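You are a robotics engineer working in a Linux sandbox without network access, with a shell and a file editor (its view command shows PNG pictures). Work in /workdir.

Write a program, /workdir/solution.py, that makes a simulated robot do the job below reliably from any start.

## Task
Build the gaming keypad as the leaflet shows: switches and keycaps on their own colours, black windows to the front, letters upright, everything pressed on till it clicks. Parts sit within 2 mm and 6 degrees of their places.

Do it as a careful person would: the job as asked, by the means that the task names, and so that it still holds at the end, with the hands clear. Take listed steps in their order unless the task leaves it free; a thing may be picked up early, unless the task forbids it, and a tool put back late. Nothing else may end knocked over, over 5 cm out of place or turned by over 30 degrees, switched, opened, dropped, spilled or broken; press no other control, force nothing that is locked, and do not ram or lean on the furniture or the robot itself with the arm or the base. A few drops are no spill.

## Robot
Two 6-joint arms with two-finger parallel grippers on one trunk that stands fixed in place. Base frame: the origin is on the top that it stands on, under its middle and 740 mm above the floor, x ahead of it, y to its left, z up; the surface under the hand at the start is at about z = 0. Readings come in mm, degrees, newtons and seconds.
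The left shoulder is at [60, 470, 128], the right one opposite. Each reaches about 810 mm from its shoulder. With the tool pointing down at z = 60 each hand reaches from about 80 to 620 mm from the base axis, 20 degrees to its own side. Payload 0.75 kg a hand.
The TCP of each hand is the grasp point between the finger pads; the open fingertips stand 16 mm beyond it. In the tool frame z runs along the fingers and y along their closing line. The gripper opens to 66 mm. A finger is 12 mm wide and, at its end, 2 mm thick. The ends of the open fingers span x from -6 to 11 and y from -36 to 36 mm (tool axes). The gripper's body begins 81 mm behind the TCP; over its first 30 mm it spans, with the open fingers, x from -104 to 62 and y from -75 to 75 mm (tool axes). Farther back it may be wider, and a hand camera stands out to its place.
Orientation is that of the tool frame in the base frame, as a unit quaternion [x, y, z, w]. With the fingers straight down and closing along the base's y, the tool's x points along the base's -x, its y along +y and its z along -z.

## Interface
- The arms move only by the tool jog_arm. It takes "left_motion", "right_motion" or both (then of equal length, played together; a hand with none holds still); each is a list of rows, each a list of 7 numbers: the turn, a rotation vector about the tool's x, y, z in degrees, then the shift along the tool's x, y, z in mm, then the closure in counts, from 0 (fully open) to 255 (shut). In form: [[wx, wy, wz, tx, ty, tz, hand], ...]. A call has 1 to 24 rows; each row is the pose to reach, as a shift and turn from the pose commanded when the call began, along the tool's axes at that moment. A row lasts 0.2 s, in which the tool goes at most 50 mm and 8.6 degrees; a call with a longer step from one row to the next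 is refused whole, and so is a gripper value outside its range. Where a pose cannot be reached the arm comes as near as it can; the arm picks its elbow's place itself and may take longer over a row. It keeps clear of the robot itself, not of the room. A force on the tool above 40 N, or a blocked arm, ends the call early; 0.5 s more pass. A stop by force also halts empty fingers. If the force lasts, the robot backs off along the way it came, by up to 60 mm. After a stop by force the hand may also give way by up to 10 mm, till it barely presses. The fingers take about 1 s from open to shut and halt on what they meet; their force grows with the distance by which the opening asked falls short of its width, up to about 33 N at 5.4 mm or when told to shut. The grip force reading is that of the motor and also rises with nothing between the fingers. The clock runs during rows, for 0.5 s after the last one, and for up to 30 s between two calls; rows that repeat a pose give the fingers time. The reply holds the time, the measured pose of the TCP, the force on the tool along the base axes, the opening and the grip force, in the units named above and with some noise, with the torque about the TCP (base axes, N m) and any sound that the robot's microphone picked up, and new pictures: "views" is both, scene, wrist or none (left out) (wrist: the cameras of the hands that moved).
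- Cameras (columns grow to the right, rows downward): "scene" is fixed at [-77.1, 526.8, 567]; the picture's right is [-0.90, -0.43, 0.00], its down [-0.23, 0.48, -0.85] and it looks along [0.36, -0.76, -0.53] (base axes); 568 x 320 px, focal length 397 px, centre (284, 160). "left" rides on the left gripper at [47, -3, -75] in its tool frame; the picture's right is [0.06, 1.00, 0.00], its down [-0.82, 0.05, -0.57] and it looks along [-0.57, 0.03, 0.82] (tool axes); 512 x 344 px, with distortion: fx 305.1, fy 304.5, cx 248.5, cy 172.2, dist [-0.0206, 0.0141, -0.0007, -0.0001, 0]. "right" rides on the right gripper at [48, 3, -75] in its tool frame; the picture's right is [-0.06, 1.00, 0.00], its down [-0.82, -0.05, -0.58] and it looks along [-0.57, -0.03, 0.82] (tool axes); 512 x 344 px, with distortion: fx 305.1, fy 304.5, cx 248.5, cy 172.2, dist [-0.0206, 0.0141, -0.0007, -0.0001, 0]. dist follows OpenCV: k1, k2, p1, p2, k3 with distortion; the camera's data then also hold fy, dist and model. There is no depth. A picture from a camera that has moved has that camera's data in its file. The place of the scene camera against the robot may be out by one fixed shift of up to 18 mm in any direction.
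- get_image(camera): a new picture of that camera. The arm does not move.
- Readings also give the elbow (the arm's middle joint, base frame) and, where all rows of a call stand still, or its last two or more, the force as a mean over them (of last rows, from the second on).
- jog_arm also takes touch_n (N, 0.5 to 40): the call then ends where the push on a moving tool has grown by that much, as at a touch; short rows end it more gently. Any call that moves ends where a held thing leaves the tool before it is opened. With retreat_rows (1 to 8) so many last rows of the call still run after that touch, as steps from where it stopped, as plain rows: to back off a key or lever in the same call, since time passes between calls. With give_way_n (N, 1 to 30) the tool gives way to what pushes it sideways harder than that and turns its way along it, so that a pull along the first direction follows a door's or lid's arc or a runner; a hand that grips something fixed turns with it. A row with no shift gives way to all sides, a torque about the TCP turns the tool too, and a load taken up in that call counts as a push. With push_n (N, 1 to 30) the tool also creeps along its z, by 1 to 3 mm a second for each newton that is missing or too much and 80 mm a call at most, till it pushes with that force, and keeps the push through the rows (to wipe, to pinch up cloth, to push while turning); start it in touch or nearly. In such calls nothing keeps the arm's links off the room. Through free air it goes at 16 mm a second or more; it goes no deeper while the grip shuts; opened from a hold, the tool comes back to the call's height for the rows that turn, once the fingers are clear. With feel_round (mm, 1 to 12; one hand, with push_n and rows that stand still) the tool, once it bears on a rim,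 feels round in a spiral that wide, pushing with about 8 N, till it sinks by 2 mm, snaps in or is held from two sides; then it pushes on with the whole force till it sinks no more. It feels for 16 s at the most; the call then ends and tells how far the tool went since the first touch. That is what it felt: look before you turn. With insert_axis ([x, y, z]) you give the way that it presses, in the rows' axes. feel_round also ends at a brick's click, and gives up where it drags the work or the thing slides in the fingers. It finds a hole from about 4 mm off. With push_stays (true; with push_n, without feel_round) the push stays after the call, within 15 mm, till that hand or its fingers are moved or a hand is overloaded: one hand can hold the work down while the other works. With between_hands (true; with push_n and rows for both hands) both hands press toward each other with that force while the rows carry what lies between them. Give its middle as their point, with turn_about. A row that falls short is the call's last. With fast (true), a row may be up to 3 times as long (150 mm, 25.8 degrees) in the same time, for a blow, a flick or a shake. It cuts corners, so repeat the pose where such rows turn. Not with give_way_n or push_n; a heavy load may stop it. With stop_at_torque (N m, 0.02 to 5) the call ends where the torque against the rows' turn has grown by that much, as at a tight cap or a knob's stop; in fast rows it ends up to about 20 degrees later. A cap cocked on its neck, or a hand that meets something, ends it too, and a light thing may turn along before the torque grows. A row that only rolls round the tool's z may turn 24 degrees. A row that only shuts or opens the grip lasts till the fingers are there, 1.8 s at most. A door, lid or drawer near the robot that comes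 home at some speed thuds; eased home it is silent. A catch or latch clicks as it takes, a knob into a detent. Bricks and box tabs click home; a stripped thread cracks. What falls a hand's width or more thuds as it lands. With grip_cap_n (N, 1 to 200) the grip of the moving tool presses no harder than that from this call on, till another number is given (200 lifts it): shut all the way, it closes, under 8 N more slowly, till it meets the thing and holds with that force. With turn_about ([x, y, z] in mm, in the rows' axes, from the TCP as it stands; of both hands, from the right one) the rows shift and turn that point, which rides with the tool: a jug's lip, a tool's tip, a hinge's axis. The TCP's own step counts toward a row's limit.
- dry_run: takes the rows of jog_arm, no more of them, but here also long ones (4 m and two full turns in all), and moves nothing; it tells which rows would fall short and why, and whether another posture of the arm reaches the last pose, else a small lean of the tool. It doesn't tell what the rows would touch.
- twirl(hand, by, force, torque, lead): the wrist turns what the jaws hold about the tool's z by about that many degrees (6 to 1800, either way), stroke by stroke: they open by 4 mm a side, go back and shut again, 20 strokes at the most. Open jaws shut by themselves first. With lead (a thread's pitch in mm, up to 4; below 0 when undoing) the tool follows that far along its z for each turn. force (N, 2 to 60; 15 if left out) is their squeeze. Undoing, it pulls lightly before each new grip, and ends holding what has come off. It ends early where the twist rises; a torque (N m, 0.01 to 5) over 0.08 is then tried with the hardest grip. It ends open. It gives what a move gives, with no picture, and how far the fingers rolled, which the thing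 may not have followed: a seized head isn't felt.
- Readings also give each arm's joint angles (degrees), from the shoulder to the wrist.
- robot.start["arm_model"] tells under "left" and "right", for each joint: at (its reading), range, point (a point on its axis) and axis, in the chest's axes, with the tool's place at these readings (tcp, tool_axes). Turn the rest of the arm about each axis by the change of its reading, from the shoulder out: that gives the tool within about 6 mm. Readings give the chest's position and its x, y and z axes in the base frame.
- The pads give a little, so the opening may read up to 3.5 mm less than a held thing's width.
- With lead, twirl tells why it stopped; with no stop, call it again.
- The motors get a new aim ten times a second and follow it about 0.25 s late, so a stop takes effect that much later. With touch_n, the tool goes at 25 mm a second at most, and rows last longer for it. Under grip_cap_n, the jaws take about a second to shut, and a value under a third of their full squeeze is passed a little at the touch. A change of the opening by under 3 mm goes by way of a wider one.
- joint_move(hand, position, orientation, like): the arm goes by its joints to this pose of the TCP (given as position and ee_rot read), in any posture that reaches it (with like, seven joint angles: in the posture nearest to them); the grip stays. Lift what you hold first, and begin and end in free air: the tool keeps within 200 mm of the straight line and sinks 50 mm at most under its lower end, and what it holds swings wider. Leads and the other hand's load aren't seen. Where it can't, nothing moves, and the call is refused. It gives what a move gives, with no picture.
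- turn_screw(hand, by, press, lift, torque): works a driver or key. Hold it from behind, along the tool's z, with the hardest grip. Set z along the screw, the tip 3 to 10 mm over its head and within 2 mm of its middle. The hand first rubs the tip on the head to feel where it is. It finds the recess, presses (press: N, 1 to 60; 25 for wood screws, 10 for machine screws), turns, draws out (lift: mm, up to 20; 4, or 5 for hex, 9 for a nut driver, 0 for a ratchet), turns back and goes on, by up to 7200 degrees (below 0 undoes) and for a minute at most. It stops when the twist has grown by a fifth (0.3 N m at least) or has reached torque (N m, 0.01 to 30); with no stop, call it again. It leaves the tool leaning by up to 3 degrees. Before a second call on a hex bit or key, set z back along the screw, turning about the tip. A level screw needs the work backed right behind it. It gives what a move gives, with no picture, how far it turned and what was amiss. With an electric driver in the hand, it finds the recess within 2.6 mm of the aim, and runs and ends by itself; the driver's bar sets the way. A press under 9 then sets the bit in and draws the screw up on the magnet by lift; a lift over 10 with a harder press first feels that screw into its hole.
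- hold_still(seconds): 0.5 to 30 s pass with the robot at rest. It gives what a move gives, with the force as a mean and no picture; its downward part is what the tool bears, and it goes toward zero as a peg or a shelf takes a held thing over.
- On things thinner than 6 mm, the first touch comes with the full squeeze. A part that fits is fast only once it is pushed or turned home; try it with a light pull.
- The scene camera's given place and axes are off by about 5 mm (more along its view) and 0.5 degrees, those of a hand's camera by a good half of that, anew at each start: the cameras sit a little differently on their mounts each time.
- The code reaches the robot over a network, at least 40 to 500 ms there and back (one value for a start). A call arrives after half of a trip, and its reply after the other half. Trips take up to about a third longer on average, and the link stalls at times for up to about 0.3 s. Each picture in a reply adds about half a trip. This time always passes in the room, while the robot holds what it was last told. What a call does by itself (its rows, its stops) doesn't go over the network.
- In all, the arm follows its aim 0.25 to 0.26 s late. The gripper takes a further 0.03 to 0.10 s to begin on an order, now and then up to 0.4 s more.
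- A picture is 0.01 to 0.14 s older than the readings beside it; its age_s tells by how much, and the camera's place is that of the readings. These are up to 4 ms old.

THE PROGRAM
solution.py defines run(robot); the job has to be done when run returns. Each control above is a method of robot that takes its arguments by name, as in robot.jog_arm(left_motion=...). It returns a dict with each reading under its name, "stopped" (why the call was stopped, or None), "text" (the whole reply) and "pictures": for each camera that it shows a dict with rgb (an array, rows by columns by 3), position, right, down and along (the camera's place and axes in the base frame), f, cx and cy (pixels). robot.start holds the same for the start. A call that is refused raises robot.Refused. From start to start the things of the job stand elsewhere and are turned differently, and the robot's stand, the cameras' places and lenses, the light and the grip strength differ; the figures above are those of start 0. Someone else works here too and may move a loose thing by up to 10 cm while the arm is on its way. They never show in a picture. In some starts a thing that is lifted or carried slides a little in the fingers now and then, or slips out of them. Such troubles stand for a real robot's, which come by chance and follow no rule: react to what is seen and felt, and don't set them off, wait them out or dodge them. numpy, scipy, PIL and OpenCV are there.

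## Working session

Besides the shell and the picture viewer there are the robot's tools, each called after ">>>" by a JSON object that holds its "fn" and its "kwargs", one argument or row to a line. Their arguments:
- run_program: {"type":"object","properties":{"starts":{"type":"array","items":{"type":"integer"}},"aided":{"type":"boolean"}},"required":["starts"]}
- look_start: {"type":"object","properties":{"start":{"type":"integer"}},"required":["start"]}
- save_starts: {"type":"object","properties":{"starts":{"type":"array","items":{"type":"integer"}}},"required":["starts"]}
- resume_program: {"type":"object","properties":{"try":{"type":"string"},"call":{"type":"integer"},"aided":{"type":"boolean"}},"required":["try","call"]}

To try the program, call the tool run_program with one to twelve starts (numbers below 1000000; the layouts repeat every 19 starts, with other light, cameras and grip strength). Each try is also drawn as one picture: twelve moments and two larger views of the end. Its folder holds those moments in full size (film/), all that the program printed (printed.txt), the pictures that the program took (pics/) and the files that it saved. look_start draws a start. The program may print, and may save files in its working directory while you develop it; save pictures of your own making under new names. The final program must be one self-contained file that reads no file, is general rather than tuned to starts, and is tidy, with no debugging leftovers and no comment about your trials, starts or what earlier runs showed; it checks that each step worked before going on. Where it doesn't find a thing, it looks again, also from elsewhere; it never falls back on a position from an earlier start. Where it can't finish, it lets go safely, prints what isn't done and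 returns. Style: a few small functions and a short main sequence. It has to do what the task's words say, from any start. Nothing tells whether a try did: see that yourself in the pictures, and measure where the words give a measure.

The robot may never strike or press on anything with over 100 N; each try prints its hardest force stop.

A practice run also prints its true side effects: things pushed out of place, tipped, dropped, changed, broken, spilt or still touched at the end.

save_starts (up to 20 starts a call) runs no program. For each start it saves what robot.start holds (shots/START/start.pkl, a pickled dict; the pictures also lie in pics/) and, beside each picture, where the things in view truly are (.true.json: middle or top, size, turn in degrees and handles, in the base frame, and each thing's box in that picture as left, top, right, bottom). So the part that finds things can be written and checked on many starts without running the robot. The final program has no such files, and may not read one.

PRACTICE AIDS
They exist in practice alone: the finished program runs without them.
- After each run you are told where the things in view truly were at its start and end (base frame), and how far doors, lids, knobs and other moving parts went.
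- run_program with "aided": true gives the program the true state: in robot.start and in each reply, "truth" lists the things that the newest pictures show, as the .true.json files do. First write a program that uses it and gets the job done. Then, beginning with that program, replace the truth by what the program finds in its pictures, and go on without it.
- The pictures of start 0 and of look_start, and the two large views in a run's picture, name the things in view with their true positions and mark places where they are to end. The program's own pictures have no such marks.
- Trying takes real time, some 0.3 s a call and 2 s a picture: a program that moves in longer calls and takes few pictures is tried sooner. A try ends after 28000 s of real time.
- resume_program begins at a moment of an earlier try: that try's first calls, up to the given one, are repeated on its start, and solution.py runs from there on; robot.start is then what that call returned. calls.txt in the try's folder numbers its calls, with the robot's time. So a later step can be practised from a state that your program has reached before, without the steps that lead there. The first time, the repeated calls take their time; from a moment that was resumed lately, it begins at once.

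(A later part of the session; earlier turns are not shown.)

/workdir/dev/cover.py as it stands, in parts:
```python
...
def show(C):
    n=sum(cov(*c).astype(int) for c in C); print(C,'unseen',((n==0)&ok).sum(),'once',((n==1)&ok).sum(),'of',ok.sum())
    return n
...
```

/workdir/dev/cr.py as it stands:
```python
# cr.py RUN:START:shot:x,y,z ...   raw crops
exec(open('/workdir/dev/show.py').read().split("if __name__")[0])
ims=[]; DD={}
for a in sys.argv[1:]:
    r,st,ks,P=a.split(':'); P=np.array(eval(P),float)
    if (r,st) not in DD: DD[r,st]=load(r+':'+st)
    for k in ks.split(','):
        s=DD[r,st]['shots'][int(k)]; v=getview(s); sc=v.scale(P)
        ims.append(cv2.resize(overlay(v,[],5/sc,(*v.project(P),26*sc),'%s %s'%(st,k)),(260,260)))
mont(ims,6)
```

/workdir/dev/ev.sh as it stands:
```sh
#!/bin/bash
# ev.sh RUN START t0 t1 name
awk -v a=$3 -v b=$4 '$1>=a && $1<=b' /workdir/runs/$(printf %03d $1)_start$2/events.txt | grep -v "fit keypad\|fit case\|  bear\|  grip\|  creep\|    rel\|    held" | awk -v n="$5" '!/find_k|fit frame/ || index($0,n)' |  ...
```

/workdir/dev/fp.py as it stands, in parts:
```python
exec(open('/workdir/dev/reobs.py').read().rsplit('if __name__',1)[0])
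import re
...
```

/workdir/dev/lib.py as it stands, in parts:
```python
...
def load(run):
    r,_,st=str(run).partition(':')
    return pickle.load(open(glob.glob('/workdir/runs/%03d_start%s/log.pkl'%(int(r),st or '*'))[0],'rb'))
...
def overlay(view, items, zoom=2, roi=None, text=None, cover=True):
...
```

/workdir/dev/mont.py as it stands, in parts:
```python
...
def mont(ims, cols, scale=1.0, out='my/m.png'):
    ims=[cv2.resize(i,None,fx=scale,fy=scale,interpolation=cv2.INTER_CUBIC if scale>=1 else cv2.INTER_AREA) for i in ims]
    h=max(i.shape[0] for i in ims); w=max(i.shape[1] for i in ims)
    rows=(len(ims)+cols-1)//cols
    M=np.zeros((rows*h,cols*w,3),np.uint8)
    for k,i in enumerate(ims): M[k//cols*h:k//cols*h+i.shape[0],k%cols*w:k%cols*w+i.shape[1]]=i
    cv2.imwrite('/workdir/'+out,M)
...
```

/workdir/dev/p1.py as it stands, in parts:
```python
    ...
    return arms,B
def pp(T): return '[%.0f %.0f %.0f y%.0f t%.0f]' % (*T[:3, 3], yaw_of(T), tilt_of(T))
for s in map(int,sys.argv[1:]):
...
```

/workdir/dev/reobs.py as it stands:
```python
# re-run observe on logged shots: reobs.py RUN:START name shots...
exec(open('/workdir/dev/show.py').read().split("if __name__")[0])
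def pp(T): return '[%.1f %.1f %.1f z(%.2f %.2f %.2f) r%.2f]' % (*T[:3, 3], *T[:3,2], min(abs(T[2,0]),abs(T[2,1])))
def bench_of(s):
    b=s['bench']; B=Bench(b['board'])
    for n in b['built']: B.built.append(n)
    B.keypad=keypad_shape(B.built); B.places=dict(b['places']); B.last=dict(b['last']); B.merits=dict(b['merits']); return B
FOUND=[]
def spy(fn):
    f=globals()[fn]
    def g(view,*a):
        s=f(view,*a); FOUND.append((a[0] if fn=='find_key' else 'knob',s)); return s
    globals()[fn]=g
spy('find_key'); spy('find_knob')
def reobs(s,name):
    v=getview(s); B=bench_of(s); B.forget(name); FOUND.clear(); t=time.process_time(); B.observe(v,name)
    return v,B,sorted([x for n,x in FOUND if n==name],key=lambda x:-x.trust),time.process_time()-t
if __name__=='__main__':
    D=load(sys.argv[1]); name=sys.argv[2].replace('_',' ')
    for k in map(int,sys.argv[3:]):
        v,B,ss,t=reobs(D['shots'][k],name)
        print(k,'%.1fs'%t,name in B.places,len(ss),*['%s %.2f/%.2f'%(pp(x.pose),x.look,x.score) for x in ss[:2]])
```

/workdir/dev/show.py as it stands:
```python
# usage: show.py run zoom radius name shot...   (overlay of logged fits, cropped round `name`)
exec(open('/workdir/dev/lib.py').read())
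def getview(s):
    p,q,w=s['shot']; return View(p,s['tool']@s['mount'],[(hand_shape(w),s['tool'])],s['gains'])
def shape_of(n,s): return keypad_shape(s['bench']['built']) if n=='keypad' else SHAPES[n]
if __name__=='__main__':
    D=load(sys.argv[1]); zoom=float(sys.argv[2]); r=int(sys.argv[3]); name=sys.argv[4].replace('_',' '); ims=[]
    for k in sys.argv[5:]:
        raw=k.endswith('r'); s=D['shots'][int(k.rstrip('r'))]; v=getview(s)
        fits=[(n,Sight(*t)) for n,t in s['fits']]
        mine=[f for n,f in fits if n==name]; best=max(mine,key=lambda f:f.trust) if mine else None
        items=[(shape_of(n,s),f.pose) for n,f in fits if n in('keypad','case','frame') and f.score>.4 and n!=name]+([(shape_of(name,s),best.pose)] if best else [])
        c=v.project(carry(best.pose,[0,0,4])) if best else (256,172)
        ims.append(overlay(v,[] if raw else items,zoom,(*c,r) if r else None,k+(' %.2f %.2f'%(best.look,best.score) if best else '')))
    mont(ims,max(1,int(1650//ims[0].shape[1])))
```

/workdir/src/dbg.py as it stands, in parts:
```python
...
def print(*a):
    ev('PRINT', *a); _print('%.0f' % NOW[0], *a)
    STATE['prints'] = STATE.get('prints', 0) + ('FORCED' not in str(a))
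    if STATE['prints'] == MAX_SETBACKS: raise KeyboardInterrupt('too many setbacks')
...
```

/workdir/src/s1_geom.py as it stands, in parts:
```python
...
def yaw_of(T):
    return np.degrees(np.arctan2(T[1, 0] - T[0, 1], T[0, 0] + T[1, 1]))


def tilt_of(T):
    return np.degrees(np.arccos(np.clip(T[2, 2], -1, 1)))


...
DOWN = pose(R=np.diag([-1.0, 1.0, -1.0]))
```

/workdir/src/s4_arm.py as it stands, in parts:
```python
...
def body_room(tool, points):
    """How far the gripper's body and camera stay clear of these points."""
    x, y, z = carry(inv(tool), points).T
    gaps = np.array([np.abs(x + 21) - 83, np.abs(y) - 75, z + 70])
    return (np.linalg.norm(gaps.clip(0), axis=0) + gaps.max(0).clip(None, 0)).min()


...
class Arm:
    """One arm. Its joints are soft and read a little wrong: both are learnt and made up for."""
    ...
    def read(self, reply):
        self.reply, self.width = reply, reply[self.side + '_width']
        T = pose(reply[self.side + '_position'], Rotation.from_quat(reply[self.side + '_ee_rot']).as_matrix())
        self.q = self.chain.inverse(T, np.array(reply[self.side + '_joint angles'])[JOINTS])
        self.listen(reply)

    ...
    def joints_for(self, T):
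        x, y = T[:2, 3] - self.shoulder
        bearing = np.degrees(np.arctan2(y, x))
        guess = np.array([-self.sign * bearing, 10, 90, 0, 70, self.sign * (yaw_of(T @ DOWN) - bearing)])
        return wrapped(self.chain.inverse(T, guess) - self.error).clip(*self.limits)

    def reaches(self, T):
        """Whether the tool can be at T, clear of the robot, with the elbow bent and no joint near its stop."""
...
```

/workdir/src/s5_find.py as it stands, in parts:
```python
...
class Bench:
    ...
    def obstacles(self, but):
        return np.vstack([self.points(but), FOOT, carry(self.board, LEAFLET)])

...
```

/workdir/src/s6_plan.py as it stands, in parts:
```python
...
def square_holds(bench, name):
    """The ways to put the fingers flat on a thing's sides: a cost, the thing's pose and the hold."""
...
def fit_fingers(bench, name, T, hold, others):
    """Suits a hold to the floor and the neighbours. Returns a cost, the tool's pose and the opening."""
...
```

```bash
cd /workdir; export OMP_NUM_THREADS=1; cat > dev/regrasp.py <<'E'
# regrasp.py RUN:START name shots : list candidate grasps after observing that shot
exec(open('/workdir/dev/reobs.py').read().split("if __name__")[0])
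class Rb: pass
def arms_of(D):
    rb=Rb(); rb.start=D['start']; return [Arm(rb,k) for k in ('left','right')]
if __name__=='__main__':
    D=load(sys.argv[1]); name=sys.argv[2].replace('_',' '); arms=arms_of(D)
    for k in map(int,sys.argv[3:]):
        s=D['shots'][k]; B=bench_of(D['shots'][k+1]); B.site=B.places['case']
        others=B.obstacles(name); print(k,pp(B.places[name]))
        for cost,T,hold in square_holds(B,name):
            t,tool,op=fit_fingers(B,name,T,hold,others)
            if cost<120: print('  %.0f %.0f'%(cost,t),tool[:3,3],'yaw %.0f tilt %.0f'%(yaw_of(tool@DOWN),tilt_of(tool@DOWN)),[(a.reaches(tool),a.joints_for(tool)[[2,4,5]].round(),round(body_room(tool,a.body))) for a in arms[1:]], 'body %.0f'%body_room(tool,others))
E
python3 dev/regrasp.py 24:182 white_cap 107 108 109; python3 dev/cr.py 24:173:114,115,116,117,118,123:85,11,15
```

```text
Traceback (most recent call last):
  File "/workdir/dev/regrasp.py", line 2, in <module>
    exec(open('/workdir/dev/reobs.py').read().split("if __name__")[0])
    ~~~~^^^^^^^^^^^^^^^^^^^^^^^^^^^^^^^^^^^^^^^^^^^^^^^^^^^^^^^^^^^^^^
  File "<string>", line 2
    exec(open('/workdir/dev/show.py').read().split("
                                                   ^
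SyntaxError: unterminated string literal (detected at line 2)
```

```bash
cd /workdir; export OMP_NUM_THREADS=1; sed -i 's/split("if __name__")\[0\])$/split("\\nif __name__")[0])/' dev/regrasp.py; python3 dev/regrasp.py 24:182 white_cap 107 108 109;  python3 - <<'E'
exec(open('/workdir/dev/show.py').read().split("if __name__")[0])
D=load('24:173'); ims=[]
for k in (114,116,117,118,119,123):
    s=D['shots'][k]; v=getview(s); ims.append(overlay(v,[],1,None,str(k)))
mont(ims,3)
E
```

```text
Traceback (most recent call last):
  File "/workdir/dev/regrasp.py", line 10, in <module>
    others=B.obstacles(name); print(k,pp(B.places[name]))
                                         ~~~~~~~~^^^^^^
KeyError: 'white cap'
```

View /workdir/my/m.png

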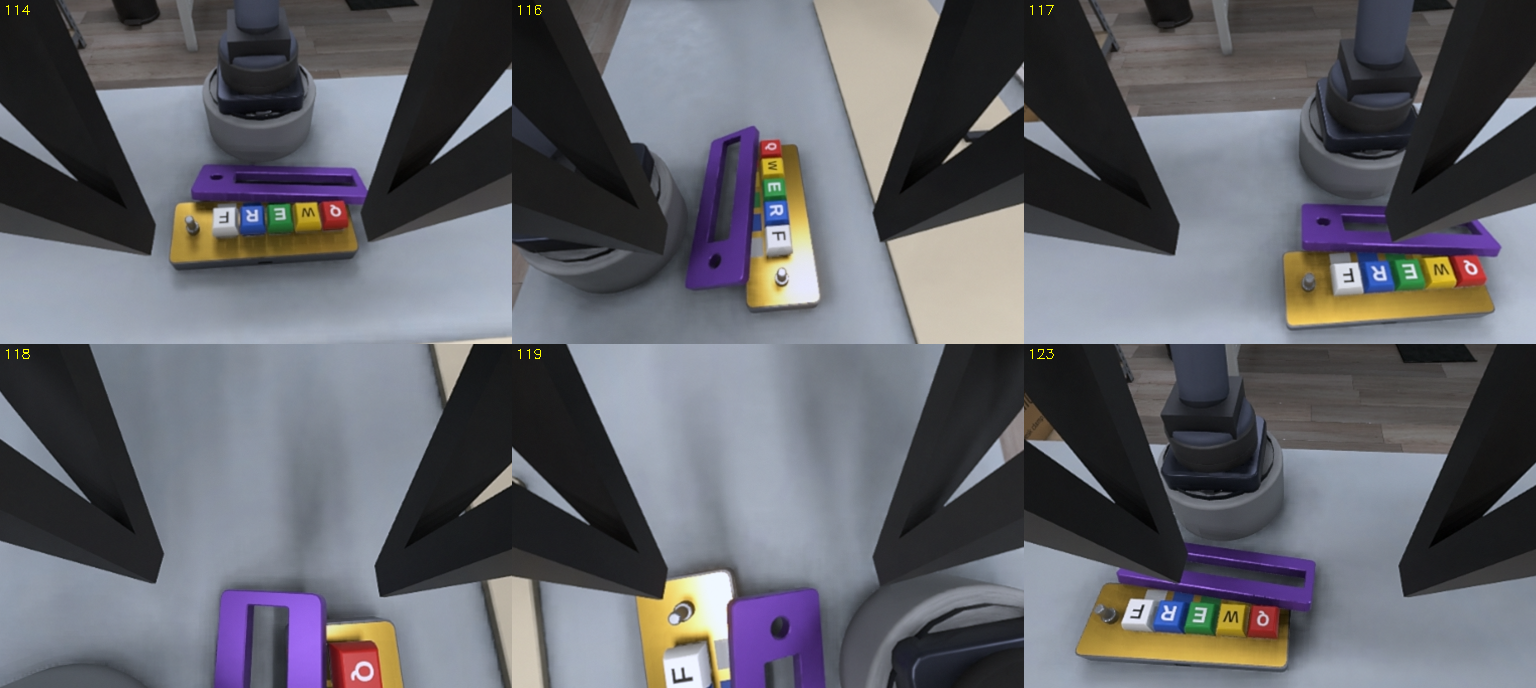

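```bash
cd /workdir; export OMP_NUM_THREADS=1; sed -i "s/B.site=B.places\['case'\]/B.site=B.places['case']; B.places[name]=B.last[name]/" dev/regrasp.py; python3 dev/regrasp.py 24:182 white_cap 107 108 109;  dev/ev.sh 24 176 661 1060 "white switch" | grep -v '^ *[0-9.]* #.*\[.* 1[45][0-9]\.[0-9] y' | head -50
```

```text
107 [159.3 -25.6 16.1 z(-0.01 0.00 -1.00) r0.00]
  100 -16 [160.71 -26.28  25.44] yaw 154 tilt 20 [(True, array([ 94.,  60., -98.]), 83)] body 52
  55 -18 [155.59 -23.85  23.99] yaw 155 tilt 5 [(False, array([ 89.,  64., -72.]), 13)] body 40
  30 191 [151.17 -21.75  22.68] yaw 155 tilt 30 [(False, array([ 81.,  78., -55.]), -29)] body -10
  1 -2 [156.64 -31.4   25.33] yaw 64 tilt 42 [(False, array([127.,  12., 109.]), 64)] body 37
  51 -16 [159.   -26.48  25.35] yaw 64 tilt 17 [(True, array([107.,  38.,  19.]), 66)] body 47
  109 -18 [161.41 -21.4   23.76] yaw 65 tilt 8 [(True, array([81., 73., 11.]), 74)] body 39
  0 169 [153.58 -22.89  25.23] yaw -25 tilt 42 [(False, array([ 77.,  86., 129.]), -29)] body -2
  50 -17 [158.51 -25.24  25.26] yaw -25 tilt 17 [(False, array([ 86.,  70., 117.]), -24)] body 38
  108 -18 [163.59 -27.66  23.76] yaw -25 tilt 8 [(True, array([93., 60., 94.]), 98)] body 57
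  101 -15 [160.04 -24.28  25.53] yaw -115 tilt 20 [(False, array([  69.,   90., -170.]), 81)] body 30
  56 -18 [157.6  -29.39  23.99] yaw -116 tilt 5 [(True, array([  97.,   54., -166.]), 69)] body 55
  31 -5 [155.48 -33.8   22.77] yaw -116 tilt 30 [(True, array([ 119.,   19., -141.]), 65)] body 14
108 [156.7 -23.9 17.0 z(0.04 0.07 -1.00) r0.01]
  101 -16 [156.14 -24.96  26.24] yaw 64 tilt 20 [(True, array([109.,  34.,  24.]), 61)] body 42
  56 -18 [158.61 -19.86  24.92] yaw 64 tilt 5 [(True, array([84., 70., 13.]), 69)] body 45
  31 147 [160.77 -15.47  23.49] yaw 64 tilt 30 [(True, array([ 52., 106.,  11.]), 85)] body -6
  108 -6 [155.07 -23.82  27.43] yaw -27 tilt 20 [(False, array([ 89.,  67., 123.]), -49)] body 29
  63 -17 [160.18 -26.25  25.52] yaw -26 tilt 7 [(True, array([96., 54., 98.]), 89)] body 62
  38 4 [164.69 -28.19  24.68] yaw -25 tilt 30 [(True, array([99., 56., 67.]), 134)] body 24
  1 620 [159.6  -17.86  26.04] yaw -116 tilt 42 [(False, array([  32.,  122., -167.]), 79)] body -2
  51 -17 [157.2  -22.77  26.06] yaw -116 tilt 17 [(True, array([  72.,   86., -168.]), 75)] body 34
  109 -18 [154.75 -27.83  24.69] yaw -116 tilt 8 [(True, array([  99.,   50., -163.]), 64)] body 50
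  8 515 [162.22 -27.16  27.23] yaw 156 tilt 42 [(True, array([  99.,   62., -124.]), 127)] body 36
  58 -9 [157.26 -24.88  27.25] yaw 155 tilt 18 [(True, array([ 98.,  53., -96.]), 73)] body 64
  116 -15 [152.22 -22.37  25.58] yaw 154 tilt 9 [(False, array([ 92.,  60., -66.]), -11)] body 30
109 [158.9 -24.7 17.9 z(-0.02 0.02 -1.00) r0.01]
  1 142 [153.08 -21.92  26.95] yaw -26 tilt 42 [(False, array([ 77.,  86., 129.]), -30)] body -2
  51 -17 [157.99 -24.3   27.  ] yaw -26 tilt 17 [(False, array([ 86.,  70., 117.]), -25)] body 38
  109 -18 [163.06 -26.75  25.54] yaw -26 tilt 8 [(True, array([93., 59., 95.]), 98)] body 58
  3 602 [161.87 -19.06  27.4 ] yaw -115 tilt 42 [(False, array([  34.,  122., -169.]), 86)] body 0
  53 -15 [159.53 -24.    27.42] yaw -116 tilt 17 [(False, array([  73.,   85., -170.]), 82)] body 38
  111 -18 [157.06 -29.05  25.75] yaw -116 tilt 8 [(True, array([ 100.,   50., -166.]), 70)] body 56
  101 -16 [160.18 -25.36  27.18] yaw 154 tilt 20 [(True, array([ 95.,  59., -98.]), 82)] body 54
  56 -18 [155.08 -22.89  25.77] yaw 154 tilt 5 [(False, array([ 89.,  64., -72.]), 12)] body 41
  31 173 [150.68 -20.75  24.42] yaw 154 tilt 30 [(False, array([ 81.,  78., -55.]), -30)] body -8
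  103 -13 [158.47 -26.19  27.61] yaw 64 tilt 20 [(True, array([109.,  33.,  20.]), 67)] body 48
  58 -18 [160.92 -21.08  25.76] yaw 64 tilt 5 [(True, array([85., 69., 11.]), 75)] body 48
  33 125 [162.98 -16.64  24.85] yaw 65 tilt 30 [(True, array([ 53., 105.,  10.]), 90)] body -3
 661.0 PRINT white switch: FORCED DROP
 699.3 find_key white switch [136.3 55.1 27.2 y26.6 t98.4] 0.77 0.64
 718.2 find_key white switch [115.2 -22.1 21.2 y161.5 t20.4] 0.72 0.35
 718.2 find_key white switch [120.3 -19.1 26.2 y-58.6 t91.9] 1.05 0.69
 718.2 grasp white switch right [121.1 -19.7 39.1 y75.0 t0.0] cost 321 open 38
 736.3 #72 right [123.0 -18.4 72.7 y74.6 t0.7] w 66.0
 736.3 PRINT white switch: the white switch is not where it was seen
 790.7 find_key white switch [119.8 -18.1 25.0 y-68.5 t95.6] 1.06 0.82
 790.7 find_key white switch [119.7 -18.0 25.0 y-69.6 t97.3] 1.05 0.79
 790.7 grasp white switch right [119.8 -18.6 37.7 y90.0 t0.0] cost 328 open 38
 804.8 #77 right [119.9 -17.4 70.3 y90.0 t0.4] w 66.0
 804.8 find_key white switch [118.7 -18.1 23.5 y28.7 t95.2] 0.76 0.76
 804.8 PRINT white switch: the white switch is not where it was seen
 824.0 find_key white switch [116.5 -21.8 36.4 y7.8 t128.6] 0.70 0.65
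 836.1 find_key white switch [118.8 -21.9 28.6 y-5.0 t171.8] 0.74 0.50
 855.7 find_key white switch [119.9 -18.3 25.6 y-159.5 t96.9] 1.04 0.82
 855.7 find_key white switch [120.1 -18.4 26.0 y-145.0 t96.3] 0.98 0.84
 855.7 grasp white switch left [119.2 -24.7 38.1 y-105.0 t0.0] cost 284 open 37
 872.9 #82 left [115.6 -20.9 64.7 y-105.3 t0.8] w 66.0
 872.9 find_key white switch [226.4 -57.7 11.9 y88.0 t5.9] 0.72 0.55
 872.9 PRINT white switch: the white switch is not where it was seen
 906.7 find_key white switch [118.4 -22.9 30.3 y21.8 t175.1] 0.73 0.52
 927.8 find_key white switch [120.0 -18.3 25.6 y109.0 t97.3] 1.02 0.79
 927.8 find_key white switch [119.9 -18.2 25.2 y-160.9 t97.9] 1.03 0.79
 927.8 grasp case left [118.8 33.8 26.1 y-89.7 t1.8] cost 22 open 65
 948.3 #87 left [115.7 33.8 79.6 y-89.8 t1.8] w 66.0
 948.3 grasp case left [118.4 31.1 24.4 y-90.0 t0.4] cost 30 open 65
 958.0 #88 left [117.0 31.9 23.1 y-90.2 t0.2] w 66.0
 964.7 #89 left [117.2 31.8 24.4 y-90.0 t0.5] w 47.8
 966.5 took [-31.1 -0.1 -0.1 0.3 0. -0. ]
 966.5 shelf case [120.0 -90.0 16.1 y-0.1 t0.3]
 979.4 grasp case right [130.7 -88.6 26.9 y179.4 t0.6] cost -45 open 65
 990.6 #90 right [132.5 -88.5 82.5 y179.5 t0.3] w 66.0
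 990.6 grasp case right [130.2 -85.7 24.6 y-179.9 t0.4] cost 14 open 65
 999.4 #91 right [130.8 -85.3 24.7 y-179.8 t0.3] w 66.0
1002.1 #92 right [131.7 -85.7 24.6 y-179.8 t0.3] w 47.7
1004.0 took [32.3 0. -0.3 -0.5 -0.2 -0.1]
1004.0 shelf case [120.0 -90.0 16.2 y-0.1 t0.5]
1012.9 grasp white switch right [122.8 -20.9 32.7 y15.0 t0.0] cost 198 open 35
1022.2 #93 right [121.4 -20.1 64.5 y14.6 t0.3] w 66.2
1022.2 PRINT white switch: the white switch is not where it was seen
1039.3 find_key white switch [75.1 -72.2 29.8 y113.0 t96.3] 0.86 0.59
1039.3 grasp white switch right [72.5 -75.7 38.4 y-75.0 t0.0] cost 310 open 35
1051.3 #95 right [74.8 -77.2 70.6 y-75.4 t0.5] w 66.2
1051.3 PRINT white switch: the white switch is not where it was seen
```

```bash
cd /workdir; ls; ls src dev bak; wc -l src/*; cat dev/b.sh
```

```text
__pycache__
bak
dev
my
pics
runs
shots
solution.py
src
src_old
start0
bak:
a
b
c

dev:
an1.py
an2.py
an3.py
an4.py
arm1.py
b.sh
base0.py
build.sh
cover.py
cr.py
crop.py
ed.py
ev.sh
fitparts.py
fp.py
hyp.sh
kin.py
lay.py
lib.py
mk.py
mk2.py
mont.py
obs.sh
p1.py
presses.py
prof.py
rect.py
regrasp.py
reobs.py
shapes_dev.py
show.py
t1.py
t10.py
t11.py
t12.py
t13.py
t14.py
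t15.py
t16.py
t17.py
t18.py
t19.py
t2.py
t20.py
t21.py
t22.py
t23.py
t3.py
t4.py
t5.py
t6.py
t7.py
t8.py
t9.py
tools.py
vis.py

src:
dbg.py
drop.py
s0_head.py
s1_geom.py
s2_shapes.py
s3_view.py
s4_arm.py
s5_find.py
s6_plan.py
s7_act.py
x5.py
x6.py
  123 src/dbg.py
    1 src/drop.py
   17 src/s0_head.py
   69 src/s1_geom.py
  181 src/s2_shapes.py
  252 src/s3_view.py
  258 src/s4_arm.py
  306 src/s5_find.py
  196 src/s6_plan.py
  270 src/s7_act.py
   20 src/x5.py
   25 src/x6.py
 1718 total
#!/bin/bash
/workdir/dev/build.sh s0_head.py s1_geom.py s2_shapes.py s3_view.py s4_arm.py s5_find.py s6_plan.py s7_act.py "$@"
```

```bash
cd /workdir; cat src/s0*.py src/s1*.py
```

```text
"""Builds the gaming keypad: switches, keycaps, top frame and volume knob, in the leaflet's order.

Poses are 4 x 4 matrices in the base frame (mm, degrees). A part's own axes have x along the
row of keys (red to knob), y to the back and z up.
"""
from contextlib import suppress
from functools import cached_property
from itertools import islice, product
from typing import NamedTuple

import cv2
import numpy as np
from scipy.optimize import least_squares
from scipy.spatial import cKDTree
from scipy.spatial.transform import Rotation


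# ---------------------------------------------------------------- poses

def turn(vector):
    return cv2.Rodrigues(np.radians(np.asarray(vector, float)))[0]


def turn_of(R):
    return np.degrees(cv2.Rodrigues(R)[0].ravel())


def pose(place=(0, 0, 0), R=np.eye(3)):
    T = np.eye(4)
    T[:3, :3], T[:3, 3] = R, place
    return T


def level(x, y, z, yaw=0):
    return pose([x, y, z], turn([0, 0, yaw]))


def inv(T):
    return pose(-T[:3, :3].T @ T[:3, 3], T[:3, :3].T)


def carry(T, points):
    return np.asarray(points, float) @ T[:3, :3].T + T[:3, 3]


def moved(T, step):
    """T shifted by step[:3] and turned about its own origin by step[3:], both in base axes."""
    return pose(T[:3, 3] + step[:3], turn(step[3:]) @ T[:3, :3])


def offset(A, B):
    """The step that takes B to A."""
    return np.concatenate([A[:3, 3] - B[:3, 3], turn_of(A[:3, :3] @ B[:3, :3].T)])


def raised(T, height):
    return pose([0, 0, height]) @ T


def yaw_of(T):
    return np.degrees(np.arctan2(T[1, 0] - T[0, 1], T[0, 0] + T[1, 1]))


def tilt_of(T):
    return np.degrees(np.arccos(np.clip(T[2, 2], -1, 1)))


def levelled(T):
    return level(*T[:3, 3], yaw_of(T))


def apart(A, B):
    return np.linalg.norm(A[:2, 3] - B[:2, 3])


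def wrapped(angle):
    return (angle + 180) % 360 - 180


def ramp(x, low, high):
    return np.clip((x - low) / (high - low), 0, 1)


DOWN = pose(R=np.diag([-1.0, 1.0, -1.0]))
```

```bash
cd /workdir; cat src/s2*.py
```

```text
# ---------------------------------------------------------------- the kit

COLOURS = ['red', 'yellow', 'green', 'blue', 'white']
HUES = {'red': 0, 'yellow': 50, 'gold': 43, 'green': 132, 'blue': 222, 'purple': 272}
PAINTS = {'any': (0, 0, 0), 'black': (40, 40, 40), 'white': (215, 215, 220), 'grey': (175, 175, 185), 'dark': (60, 60, 60),
          'red': (190, 42, 40), 'yellow': (225, 190, 35), 'gold': (200, 160, 60), 'green': (42, 150, 65),
          'blue': (42, 88, 200), 'purple': (115, 55, 175)}
TONES = list(PAINTS)
KEY_X = {colour: -50.1 + 19.05 * k for k, colour in enumerate(COLOURS)}
SHAFT_X = 50.0
CASE = np.array([131.2, 46.6])
BOARD = np.array([480.0, 160.0])
LETTERS = {
    'red': [[(-1.4, 4.3), (-3, 3.2), (-3.5, 2), (-3.5, -0.2), (-2.5, -1.8), (-0.8, -2.6), (0.5, -4.2), (2.5, -4.2),
             (2.7, -3.5), (1.4, -3), (1.2, -2.5), (2.2, -1.9), (3.2, -0.6), (3.4, 1.5), (3, 3), (1.9, 4), (0.3, 4.5)],
            [(-1.7, 2.2), (-1.8, 0.1), (-1.3, -0.8), (0, -1.3), (1.4, -0.5), (1.7, 1.5), (1, 2.8), (-0.6, 3.2)]],
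    'yellow': [[(-4.4, 3.1), (-2.7, -3.3), (-1.4, -3.3), (0, 1.4), (1.4, -3.3), (2.7, -3.3), (4.4, 3.1), (3.2, 3.1),
                (2.1, -1.8), (0.7, 3.1), (-0.7, 3.1), (-2.1, -1.8), (-3.2, 3.1)]],
    'green': [[(-3.6, -4.3), (3.5, -4.3), (3.5, -2.8), (-1.7, -2.8), (-1.7, -0.6), (2.8, -0.6), (2.8, 0.85),
               (-1.7, 0.85), (-1.7, 3), (3.2, 3), (3.2, 4.4), (-3.6, 4.4)]],
    'blue': [[(-3.9, 4.3), (-3.9, -4.4), (-2.1, -4.4), (-2.1, -1.2), (0, -1.2), (2, -4.4), (3.9, -4.4), (1.9, -0.8),
              (3.6, 1), (3.2, 3.2), (1.3, 4.3)],
             [(-2.1, 0.4), (0.6, 0.4), (1.7, 1.1), (1.7, 2), (1.1, 2.7), (-2.1, 2.9)]],
    'white': [[(3, 4.1), (-3, 4.1), (-3, -4.1), (-1.5, -4.1), (-1.5, -1), (2.9, -1), (2.9, 0.15), (-1.5, 0.15),
               (-1.5, 3), (3, 3)]],
}


class Kind(NamedTuple):
    """How a kind of part is held and seated. Heights are in the part's own axes."""
    middle: float   # height of the point that is gripped
    tip: float      # height of the fingertips
    seat: float     # height over the plate when it is home
    clear: float    # height over its seat at which it touches nothing


KINDS = {'case': Kind(-5, -8.5, 0, 0), 'switch': Kind(3.5, 2.6, 0, 8), 'cap': Kind(4.6, 1.4, 7.4, 8),
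         'frame': Kind(4, 2.6, 0, 20), 'knob': Kind(7.3, 3.8, 8.2, 12)}
ORDER = [f'{colour} {kind}' for kind in ('switch', 'cap') for colour in COLOURS] + ['frame', 'knob']


def kind_of(name):
    return KINDS[name.split()[-1]]


def seat_of(name):
    """A part's place in the axes of the case."""
    return pose([{**KEY_X, 'frame': 0, 'knob': SHAFT_X}[name.split()[0]], 0, kind_of(name).seat])


def box(width, depth, x=0, y=0, radius=0):
    corners = []
    for k, (sx, sy) in enumerate([(1, 1), (-1, 1), (-1, -1), (1, -1)]):
        for a in np.radians(90 * k + np.array([0, 30, 60, 90] if radius else [0])):
            corners.append([x + sx * (width / 2 - radius) + radius * np.cos(a),
                            y + sy * (depth / 2 - radius) + radius * np.sin(a)])
    return np.array(corners)


def disc(diameter, x=0, sides=12):
    a = np.arange(sides) * 2 * np.pi / sides
    return np.c_[x + diameter / 2 * np.cos(a), diameter / 2 * np.sin(a)]


def at_height(outline, z):
    return np.c_[outline, np.full(len(outline), z)]


def solid(low, z0, high, z1, tone, top=None):
    """The faces of a prism or frustum, the top one last, each as (corners, tone, middle of the solid)."""
    a, b = at_height(low, z0), at_height(high, z1)
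    middle = np.r_[low.mean(0), (z0 + z1) / 2]
    sides = [(np.array([a[k - 1], a[k], b[k], b[k - 1]]), tone, middle) for k in range(len(a))]
    return sides + [(a[::-1], tone, middle), (b, top or tone, middle)]


def block(outline, z0, z1, tone, top=None):
    return solid(outline, z0, outline, z1, tone, top)


def marked(faces, z, marks):
    """Faces with marks (outline, tone) painted on the last solid, at height z."""
    return faces + [(at_height(np.array(outline, float), z), tone, faces[-1][2]) for outline, tone in marks]


def cross(span, bar):
    arm = np.array([[span, -bar], [span, bar], [bar, bar]]) / 2
    return np.vstack([arm @ turn([0, 0, 90 * k])[:2, :2].T for k in range(4)])


def case_faces():
    """The origin lies on top of the plate."""
    faces = marked(block(box(*CASE, radius=5), -16.5, 0, 'dark', 'gold'), 0,
                   [mark for colour, x in KEY_X.items()
                    for mark in ((box(14.4, 14.4, x), 'any'), (box(14, 9, x, -15.55), colour))])
    faces += [(np.insert(box(10.1, 5.2, x, -7.6), 1, -24, axis=1), colour, faces[0][2]) for colour, x in KEY_X.items()]
    return faces + block(disc(9.1, SHAFT_X), 0, 6, 'grey') + block(disc(6, SHAFT_X), 6, 17.2, 'grey')


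def switch_faces(colour):
    """The origin lies under the flange, which comes to rest on the plate."""
    housing = marked(solid(box(15.1, 15.1), 1.2, box(12.55, 11.7), 6.9, colour), 6.9,
                     [(box(7, 5.35), 'grey'), (box(7, 2.05, 0, -4.8), 'black')])
    return (solid(box(12.6, 12.6), -4.7, box(13.5, 13.5), 0, 'white') + block(box(15.1, 15.1), 0, 1.2, 'white')
            + housing + block(cross(3.85, 1.2), 6.9, 10.7, colour))


def cap_faces(colour):
    ink = 'black' if colour in ('yellow', 'white') else 'white'
    faces = marked(solid(box(18, 18), 0, box(15.4, 15.4), 9.2, colour), 10, zip(LETTERS[colour], (ink, colour)))
    return marked(faces, 0, [(cross(3.9, 1)[::-1], 'black')])


def frame_faces():
    outer, window = box(131.7, 47.8, radius=4), box(95.9, 19.3, -12.1)
    ring = np.vstack([outer, outer[:1], window[:1], window[::-1]])
    return marked(block(ring, 0, 7.5, 'purple'), 7.5, [(disc(10.6, SHAFT_X), 'any')])


def knob_faces():
    body = block(disc(19.6, sides=24), 0, 13.8, 'grey')[:-1]
    top = solid(disc(19.6, sides=24), 13.8, disc(18.4, sides=24), 14.6, 'grey', 'white')
    return marked(body + top, 0, [(disc(6)[::-1], 'dark')])


def finger_faces(width, whole):
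    """The fingers as a hand's camera sees them: their ends, or (whole) all that they hide."""
    outline = np.array([[8.5, 0.5, 16.8], [-1.15, -0.1, 15.2], [-13.7, 3.26, -20.6], [15.9, 17.3, -20.6]])
    if whole:
        outline = np.vstack([outline[:2], [[-27.5, 6.96, -60], [-30, 120, -60], [20, 120, -40], [18.1, 22.3, -31.8]]])
    return [(((outline + [0, width / 2, 0]) * [1, side, 1])[::side], 'black', np.zeros(3)) for side in (1, -1)]


class Shape:
    """Flat faces, with points spaced along their edges."""

    def __init__(self, faces, spacing=1.0):
        self.faces, outlines = faces, [face[0] for face in faces]
        self.corners = np.vstack(outlines)
        self.middle = (self.corners.min(0) + self.corners.max(0)) / 2
        ends = np.cumsum([0] + [len(outline) for outline in outlines])
        self.spans = list(map(slice, ends, ends[1:]))
        self.tones = np.array([TONES.index(face[1]) for face in faces])
        self.middles = np.array([face[2] for face in faces])
        self.anchors = np.array([outline[0] for outline in outlines])
        following = np.vstack([np.roll(outline, -1, 0) for outline in outlines])
        self.normals = np.add.reduceat(np.cross(self.corners, following), ends[:-1])
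        self.normals /= np.linalg.norm(self.normals, axis=1)[:, None]
        edges = following - self.corners
        lengths = np.linalg.norm(edges, axis=1)
        counts = np.round(lengths / spacing).astype(int)
        k = np.repeat(np.arange(len(edges)), counts)
        share = np.concatenate([(np.arange(n) + 0.5) / n for n in counts if n])
        self.points = self.corners[k] + edges[k] * share[:, None]
        self.tangents = edges[k] / lengths[k, None]
        self.owners = np.searchsorted(ends[1:], k, side='right')

    def facing(self, eye):
        return ((eye - self.anchors) * self.normals).sum(1) > 0


def keypad_shape(parts):
    """The case with these parts on it."""
    faces = case_faces()
    for name in parts:
        seat = seat_of(name)
        faces += [(carry(seat, corners), tone, carry(seat, middle)) for corners, tone, middle in SHAPES[name].faces]
    return Shape(faces, 1.2)


def hand_shape(width):
    shape = Shape(finger_faces(width, True), 20)
    shape.normals[:], shape.anchors[:] = [0, 0, -1], 0
    return shape


SHAPES = {'case': keypad_shape([]), 'frame': Shape(frame_faces(), 1.5), 'knob': Shape(knob_faces(), 0.7),
          **{colour + ' switch': Shape(switch_faces(colour), 0.7) for colour in COLOURS},
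          **{colour + ' cap': Shape(cap_faces(colour), 0.7) for colour in COLOURS}}
```

```bash
cd /workdir; cat src/s3*.py
```

```text
# ---------------------------------------------------------------- pictures

def brightness(rgb):
    return np.maximum(np.maximum(rgb[..., 0], rgb[..., 1]), rgb[..., 2])


def magnitude(rgb):
    return np.sqrt(rgb ** 2 @ np.float32([1, 1, 1]) / 3)


def blurred(image, sigma):
    return cv2.GaussianBlur(image, (0, 0), sigma)


def clearness(slope, kernel):
    """How clearly a slope stands out from the gentlest near it, from 0 to 1."""
    sharp = slope - cv2.erode(slope, kernel)
    return sharp / (sharp + 4)


def likeness(rgb, tone):
    """How much each pixel looks like a tone, from 0 to 1."""
    r, g, b, top = rgb[..., 0], rgb[..., 1], rgb[..., 2], brightness(rgb)
    strength = (top + brightness(-rgb)) / (top + 12)
    if tone in HUES:
        hue = np.degrees(np.arctan2(1.732 * (g - b), 2 * r - g - b))
        like = ramp(np.abs((hue - HUES[tone] + 180) % 360 - 180), 30, 16) * ramp(strength, 0.25, 0.42)
        return np.maximum(like, ramp(np.minimum(r, g), 215, 235)) if tone == 'gold' else like
    if tone == 'black':
        return ramp(top, 130, 70)
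    return ramp(strength, 0.55, 0.3)


def grown(mask, margin):
    """A mask made wider by so many pixels, or narrower."""
    kernel = cv2.getStructuringElement(cv2.MORPH_ELLIPSE, (2 * abs(margin) + 1,) * 2)
    return (cv2.dilate if margin > 0 else cv2.erode)(mask.astype(np.uint8), kernel) > 0


def pixels_of(mask):
    return np.argwhere(mask)[:, ::-1]


def warmth(rgb):
    return (rgb[..., 0] - rgb[..., 2]) / (rgb[..., 0] + rgb[..., 2] + 10)


class Sight(NamedTuple):
    """A pose found in a picture. Its scores go from 0 to 1."""
    pose: np.ndarray
    score: float = 0    # how well its edge points suit
    count: int = 0      # their number
    rim: float = 0      # how well the weakest sides of its outline suit
    look: float = 0     # how well all else suits

    @property
    def trust(self):
        return self.look + 0.4 * self.score

    @property
    def weight(self):
        return (self.score - 0.3) * self.count ** 0.5 if self.count else -np.inf


class View:
    """An undistorted picture, the pose of its camera, and the shapes that stand in front of all else."""

    def __init__(self, picture, eye, cover=(), gains=1):
        self.eye, self.cover, self.known = eye, list(cover), []
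        self.focus = np.array([picture['f'], picture.get('fy', picture['f'])])
        self.centre = np.array([picture['cx'], picture['cy']])
        self.size = picture['rgb'].shape[1::-1]
        K = np.r_[np.c_[np.diag(self.focus), self.centre], [[0, 0, 1]]]
        maps = cv2.initUndistortRectifyMap(K, np.array(picture.get('dist', [0] * 5), float), None, K, self.size,
                                           cv2.CV_32FC1)
        self.rgb = cv2.remap(picture['rgb'].astype(np.float32), *maps, cv2.INTER_CUBIC,
                             borderMode=cv2.BORDER_REPLICATE).clip(0, 255) * np.float32(gains)
        self.open = ~self.mask(self.cover, 4)

    def project(self, points):
        c = (points - self.eye[:3, 3]) @ self.eye[:3, :3]
        return c[..., :2] / np.maximum(c[..., 2:], 5) * self.focus + self.centre

    def on_level(self, pixels, z):
        """Where the rays through these pixels come down to height z."""
        rays = np.insert((np.asarray(pixels) - self.centre) / self.focus, 2, 1, axis=-1) @ self.eye[:3, :3].T
        return self.eye[:3, 3] + rays * (z - self.eye[2, 3]) / np.minimum(rays[..., 2:], -0.05)

    def mask(self, items, margin):
        return grown(self.draw(items)[0][::2, ::2] > 0, margin)

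    def shown(self, points):
        """The share of these points that lie in the picture and not behind the fingers."""
        pixels = self.project(points).astype(np.float32)[None]
        return cv2.remap(self.open.astype(np.uint8), pixels, None, cv2.INTER_NEAREST).mean()

    @cached_property
    def smooth(self):
        return blurred(self.rgb, 0.7)

    @cached_property
    def ground(self):
        """The picture as it would be with only the known things in it. Hidden pixels count for neither side."""
        labels, tones, normals = self.draw(self.known)
        labels = labels[::2, ::2]
        free = self.open & ~grown(labels > 0, 2)
        rgb = np.where(free[..., None], self.smooth.clip(0, 255), np.indices(free.shape).sum(0)[..., None] % 2 * 255)
        reach = int(26 * self.focus[0] / max(self.eye[2, 3], 90))
        ground = cv2.medianBlur(rgb.astype(np.uint8), 2 * reach + 1).astype(np.float32)
        shades = (27 * tones + np.round(normals + 1) @ [9, 3, 1])[labels]
        shown = (labels > 0) & self.open
        for shade in np.unique(shades[shown]):
            where = shown & (shades == shade)
            ground[where] = np.median(self.smooth[where], axis=0)
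        return blurred(ground, 1)

    def draw(self, items):
        """Which face shows at each half pixel (later items cover earlier ones), and the faces' tones and normals."""
        labels = np.zeros((self.size[1] * 2, self.size[0] * 2), np.uint16)
        tones, normals, first = [[0]], [[0, 0, 0]], 1
        for shape, T in items:
            eye = carry(inv(T), self.eye[:3, 3])
            corners = np.round((self.project(carry(T, shape.corners)) * 2 + 0.5) * 16).astype(np.int32)
            order = np.lexsort(-np.abs(shape.middles - eye).round(1).T)
            for k in order[shape.facing(eye)[order]].tolist():
                cv2.fillPoly(labels, [corners[shape.spans[k]]], first + k, shift=4)
            first += len(shape.tones)
            tones.append(shape.tones)
            normals.append(shape.normals @ T[:3, :3].T)
        return labels, np.concatenate(tones), np.vstack(normals)

    def edges(self, shape, T, behind=()):
        """The edge points that should show: each one's place on the shape, pixel, outward normal and two tones."""
        labels, tones, normals = self.draw([*behind, (shape, T), *self.cover])
        first = 1 + sum(len(other.tones) for other, _ in behind)
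        last = first + len(shape.tones)
        pixels = self.project(carry(T, shape.points))
        along = self.project(carry(T, shape.points + 0.1 * shape.tangents)) - pixels
        out = along[:, ::-1] * [-1, 1] / (np.linalg.norm(along, axis=1)[:, None] + 1e-9)
        inside = ((pixels > 3) & (pixels < np.array(self.size) - 4)).all(1)
        probes = pixels[:, None] + out[:, None] * np.array([-1.7, -0.8, 0.8, 1.7])[:, None]
        probes = np.round(probes * 2 + 0.5).astype(int) * inside[:, None, None]
        seen = labels[probes[..., 1], probes[..., 0]].astype(int)
        own, tone, mine = shape.owners + first, tones[seen], (seen >= first) & (seen < last)
        keep = (inside & shape.facing(carry(inv(T), self.eye[:3, 3]))[shape.owners] & mine[:, 1]
                & ((normals[seen[:, 1]] * normals[own]).sum(1) > 0.85) & (tone[:, 1] == tones[own])
                & (tone[:, 0] == tone[:, 1]) & (seen[:, 2:] < last).all(1)
                & ((tone[:, 2] != tone[:, 1]) | ~mine[:, 2]))
        return shape.points[keep], pixels[keep], out[keep], tone[keep, 1], (tone[:, 2] * (tone[:, 2] == tone[:, 3]))[keep]

    def match(self, pixels, out, inner, outer, reach):
        """For each edge point, how far along its normal the picture has an edge of its tones, and how surely."""
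        steps = np.arange(-reach - 4, reach + 4.01, 0.5)
        probes = pixels[:, None] + out[:, None] * steps[:, None]
        line = sum(cv2.remap(self.rgb, (probes + out[:, None, ::-1] * [k, -k]).astype(np.float32), None,
                             cv2.INTER_LINEAR, borderMode=cv2.BORDER_REPLICATE) for k in (-0.8, 0, 0.8)) / 3
        slope = magnitude(line[:, 5:-3] - line[:, 3:-5])
        suit = clearness(slope, np.ones((1, 9)))
        within, without = line[:, 1:-7], line[:, 7:-1]
        for tones, near, others, far in ((inner, within, outer, without), (outer, without, inner, within)):
            for tone in set(tones) - {0}:
                rows, name = tones == tone, TONES[tone]
                suit[rows] *= 0.1 + 0.9 * likeness(near[rows], name)
                if name == 'black':
                    suit[rows] *= 0.05 + 0.95 * ramp((brightness(far[rows]) + 5) / (brightness(near[rows]) + 5), 1.15, 1.8)
                elif name in HUES:
                    suit[rows] *= 1 - 0.6 * likeness(far[rows], name) * (others[rows, None] <= TONES.index('dark'))
        suit[:, 1:-1] *= (slope[:, 1:-1] >= slope[:, :-2]) & (slope[:, 1:-1] > slope[:, 2:])
        i, j = np.arange(len(suit)), (suit * np.exp(-(steps[4:-4] / reach) ** 2))[:, 4:-4].argmax(1) + 4
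        left, top, right = slope[i, j - 1], slope[i, j], slope[i, j + 1]
        return steps[j + 4] + np.clip(0.25 * (right - left) / (2 * top - left - right + 1e-6), -0.25, 0.25), suit[i, j]

    @cached_property
    def ridges(self):
        """For eight directions, how clearly the picture has an edge across each at or next to each pixel."""
        dx, dy = (cv2.Sobel(self.smooth, cv2.CV_32F, k, 1 - k) / 8 for k in (1, 0))
        slopes = np.array([magnitude(dx * np.cos(a) + dy * np.sin(a)) for a in np.float32(np.arange(8) * np.pi / 8)])
        steepest = slopes.max(0) + 1e-3
        clear = clearness(steepest, np.ones((5, 5))) * (steepest / cv2.dilate(steepest, np.ones((3, 3)))) ** 4 * self.open
        return np.array([blurred(cv2.dilate(clear * ramp(slope / steepest, 0.85, 0.96), np.ones((3, 3))), 0.8)
                         for slope in slopes])

    def slide(self, shape, T, reach, behind=()):
        """T shifted across the picture, by up to reach pixels, to where the shape's edges suit best."""
        points, pixels, out, _, _ = self.edges(shape, T, behind)
        if len(points) < 12:
            return Sight(T)
        shifts = np.mgrid[-reach:reach + 1:2, -reach:reach + 1:2].reshape(2, -1)
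        shifts = shifts[:, np.hypot(*shifts) <= reach]
        bins = np.round(np.arctan2(out[:, 1], out[:, 0]) * 8 / np.pi).astype(int) % 8
        cells = (bins * self.size[1] + np.round(pixels[:, 1]).astype(int)) * self.size[0] + np.round(pixels[:, 0]).astype(int)
        scores = self.ridges.take(cells + (shifts[1] * self.size[0] + shifts[0])[:, None], mode='clip').mean(1)
        depth = carry(inv(self.eye) @ T, points)[:, 2].mean()
        return Sight(pose(self.eye[:3, :2] @ (shifts[:, scores.argmax()] / self.focus * depth)) @ T, scores.max(), len(out))

    def fit(self, shape, T, spread, behind=(), prior=None, axes=np.eye(3), reaches=(7, 4, 3, 2)):
        """The pose near T that suits the picture best; spread tells how far it may lie from the prior, along axes."""
        prior, axes = T if prior is None else prior, np.kron(np.eye(2), axes)
        stiffness = axes @ np.diag(1 / np.array(spread, float) ** 2) @ axes.T
        for reach in reaches:
            points, pixels, out, inner, outer = self.edges(shape, T, behind)
            if len(points) < 12:
                return Sight(T)
            shift, suit = self.match(pixels, out, inner, outer, reach)
            goal = (pixels * out).sum(1) + shift
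            for _ in range(4):
                places = carry(T, points)
                c = carry(inv(self.eye), places)
                miss = goal - (self.project(places) * out).sum(1)
                g = out * self.focus / c[:, 2:]
                g = np.c_[g, -(g * c[:, :2]).sum(1) / c[:, 2]] @ self.eye[:3, :3].T
                J = np.c_[g, np.radians(np.cross(places - T[:3, 3], g))]
                weights = suit / (miss ** 2 + (0.3 * reach) ** 2)
                T = moved(T, np.linalg.solve(J.T @ (J * weights[:, None]) + stiffness,
                                             J.T @ (weights * miss) + stiffness @ offset(prior, T)))
        support = ramp(suit, 0.1, 0.5) * np.exp(-(miss / 0.9) ** 2)
        sides = (disc(2, sides=8) @ out.T).clip(0) ** 4 * (outer == 0)
        return Sight(T, support.mean(), len(points), np.sort(sides @ support / (sides.sum(1) + 1e-3))[:3].mean())

    def scale(self, point):
        """Pixels to the millimetre at a point."""
        return self.focus[0] / max(carry(inv(self.eye), point)[2], 60)

    def resemblance(self, shape, T):
        """The share of what stands out round a small thing that a shaded drawing of it explains, and its brightness."""
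        middle, shown = carry(T, shape.middle), self.shown(carry(T, shape.points))
        if shown < 0.8:
            return 0, 1
        centre, scale = self.project(middle), self.scale(middle)
        (u0, v0), (u1, v1) = (np.clip(centre + side * 17 * scale, 0, self.size).astype(int) for side in (-1, 1))
        weights = ramp(np.linalg.norm(np.mgrid[u0:u1, v0:v1].T - centre, axis=-1) / scale, 17, 13) * self.open[v0:v1, u0:u1]
        labels, tones, normals = self.draw([(shape, T)])
        paints = np.array(list(PAINTS.values()))[tones]
        table = np.float32(np.hstack([paints, *(paints * n[:, None] for n in normals.T), np.sign(tones)[:, None]]))
        drawing = cv2.resize(table[labels[2 * v0:2 * v1, 2 * u0:2 * u1]], None, fx=0.5, fy=0.5)
        *shades, cover = np.split(blurred(drawing, 1.1), [3, 6, 9, 12], axis=-1)
        ground, rgb, halo = self.ground[v0:v1, u0:u1], self.smooth[v0:v1, u0:u1], blurred(cover, 3.4 * scale)[..., None]
        layers = blurred(np.dstack([rgb - ground, rgb - (1 - cover) * ground, *shades, (1 - halo) * shades[0],
                                    halo * (1 - cover) * ground]), 0.4 * scale)
        layers = ((layers - 0.7 * blurred(layers, 2.2 * scale)) * weights[..., None]).astype(float)
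        odd, seen, *A = (layer.ravel() for layer in np.dsplit(layers, 8))
        rest = seen - np.linalg.solve(np.inner(A, A) + 1e3 * np.eye(6), np.dot(A, seen)) @ A
        return ((1 - rest @ rest / (odd @ odd + 9 * (weights ** 2).sum())) * shown,
                ((rgb + 5) * cover).sum() / ((ground + 5) * cover).sum())

    def best(self, shape, guesses, reach, spread, behind=(), axes=np.eye(3), tries=4):
        """The best sight of a shape near any of these poses, of which only the most promising are fitted."""
        slid = [(self.slide(shape, T, reach, behind), T) for T in guesses]
        slid.sort(key=lambda pair: -pair[0].score * pair[0].count ** 0.25)
        sights = [self.fit(shape, sight.pose, spread, behind, T, axes, (4, 3, 2)) for sight, T in slid[:tries]]
        return max(sights, key=lambda sight: sight.weight, default=Sight(pose()))
```

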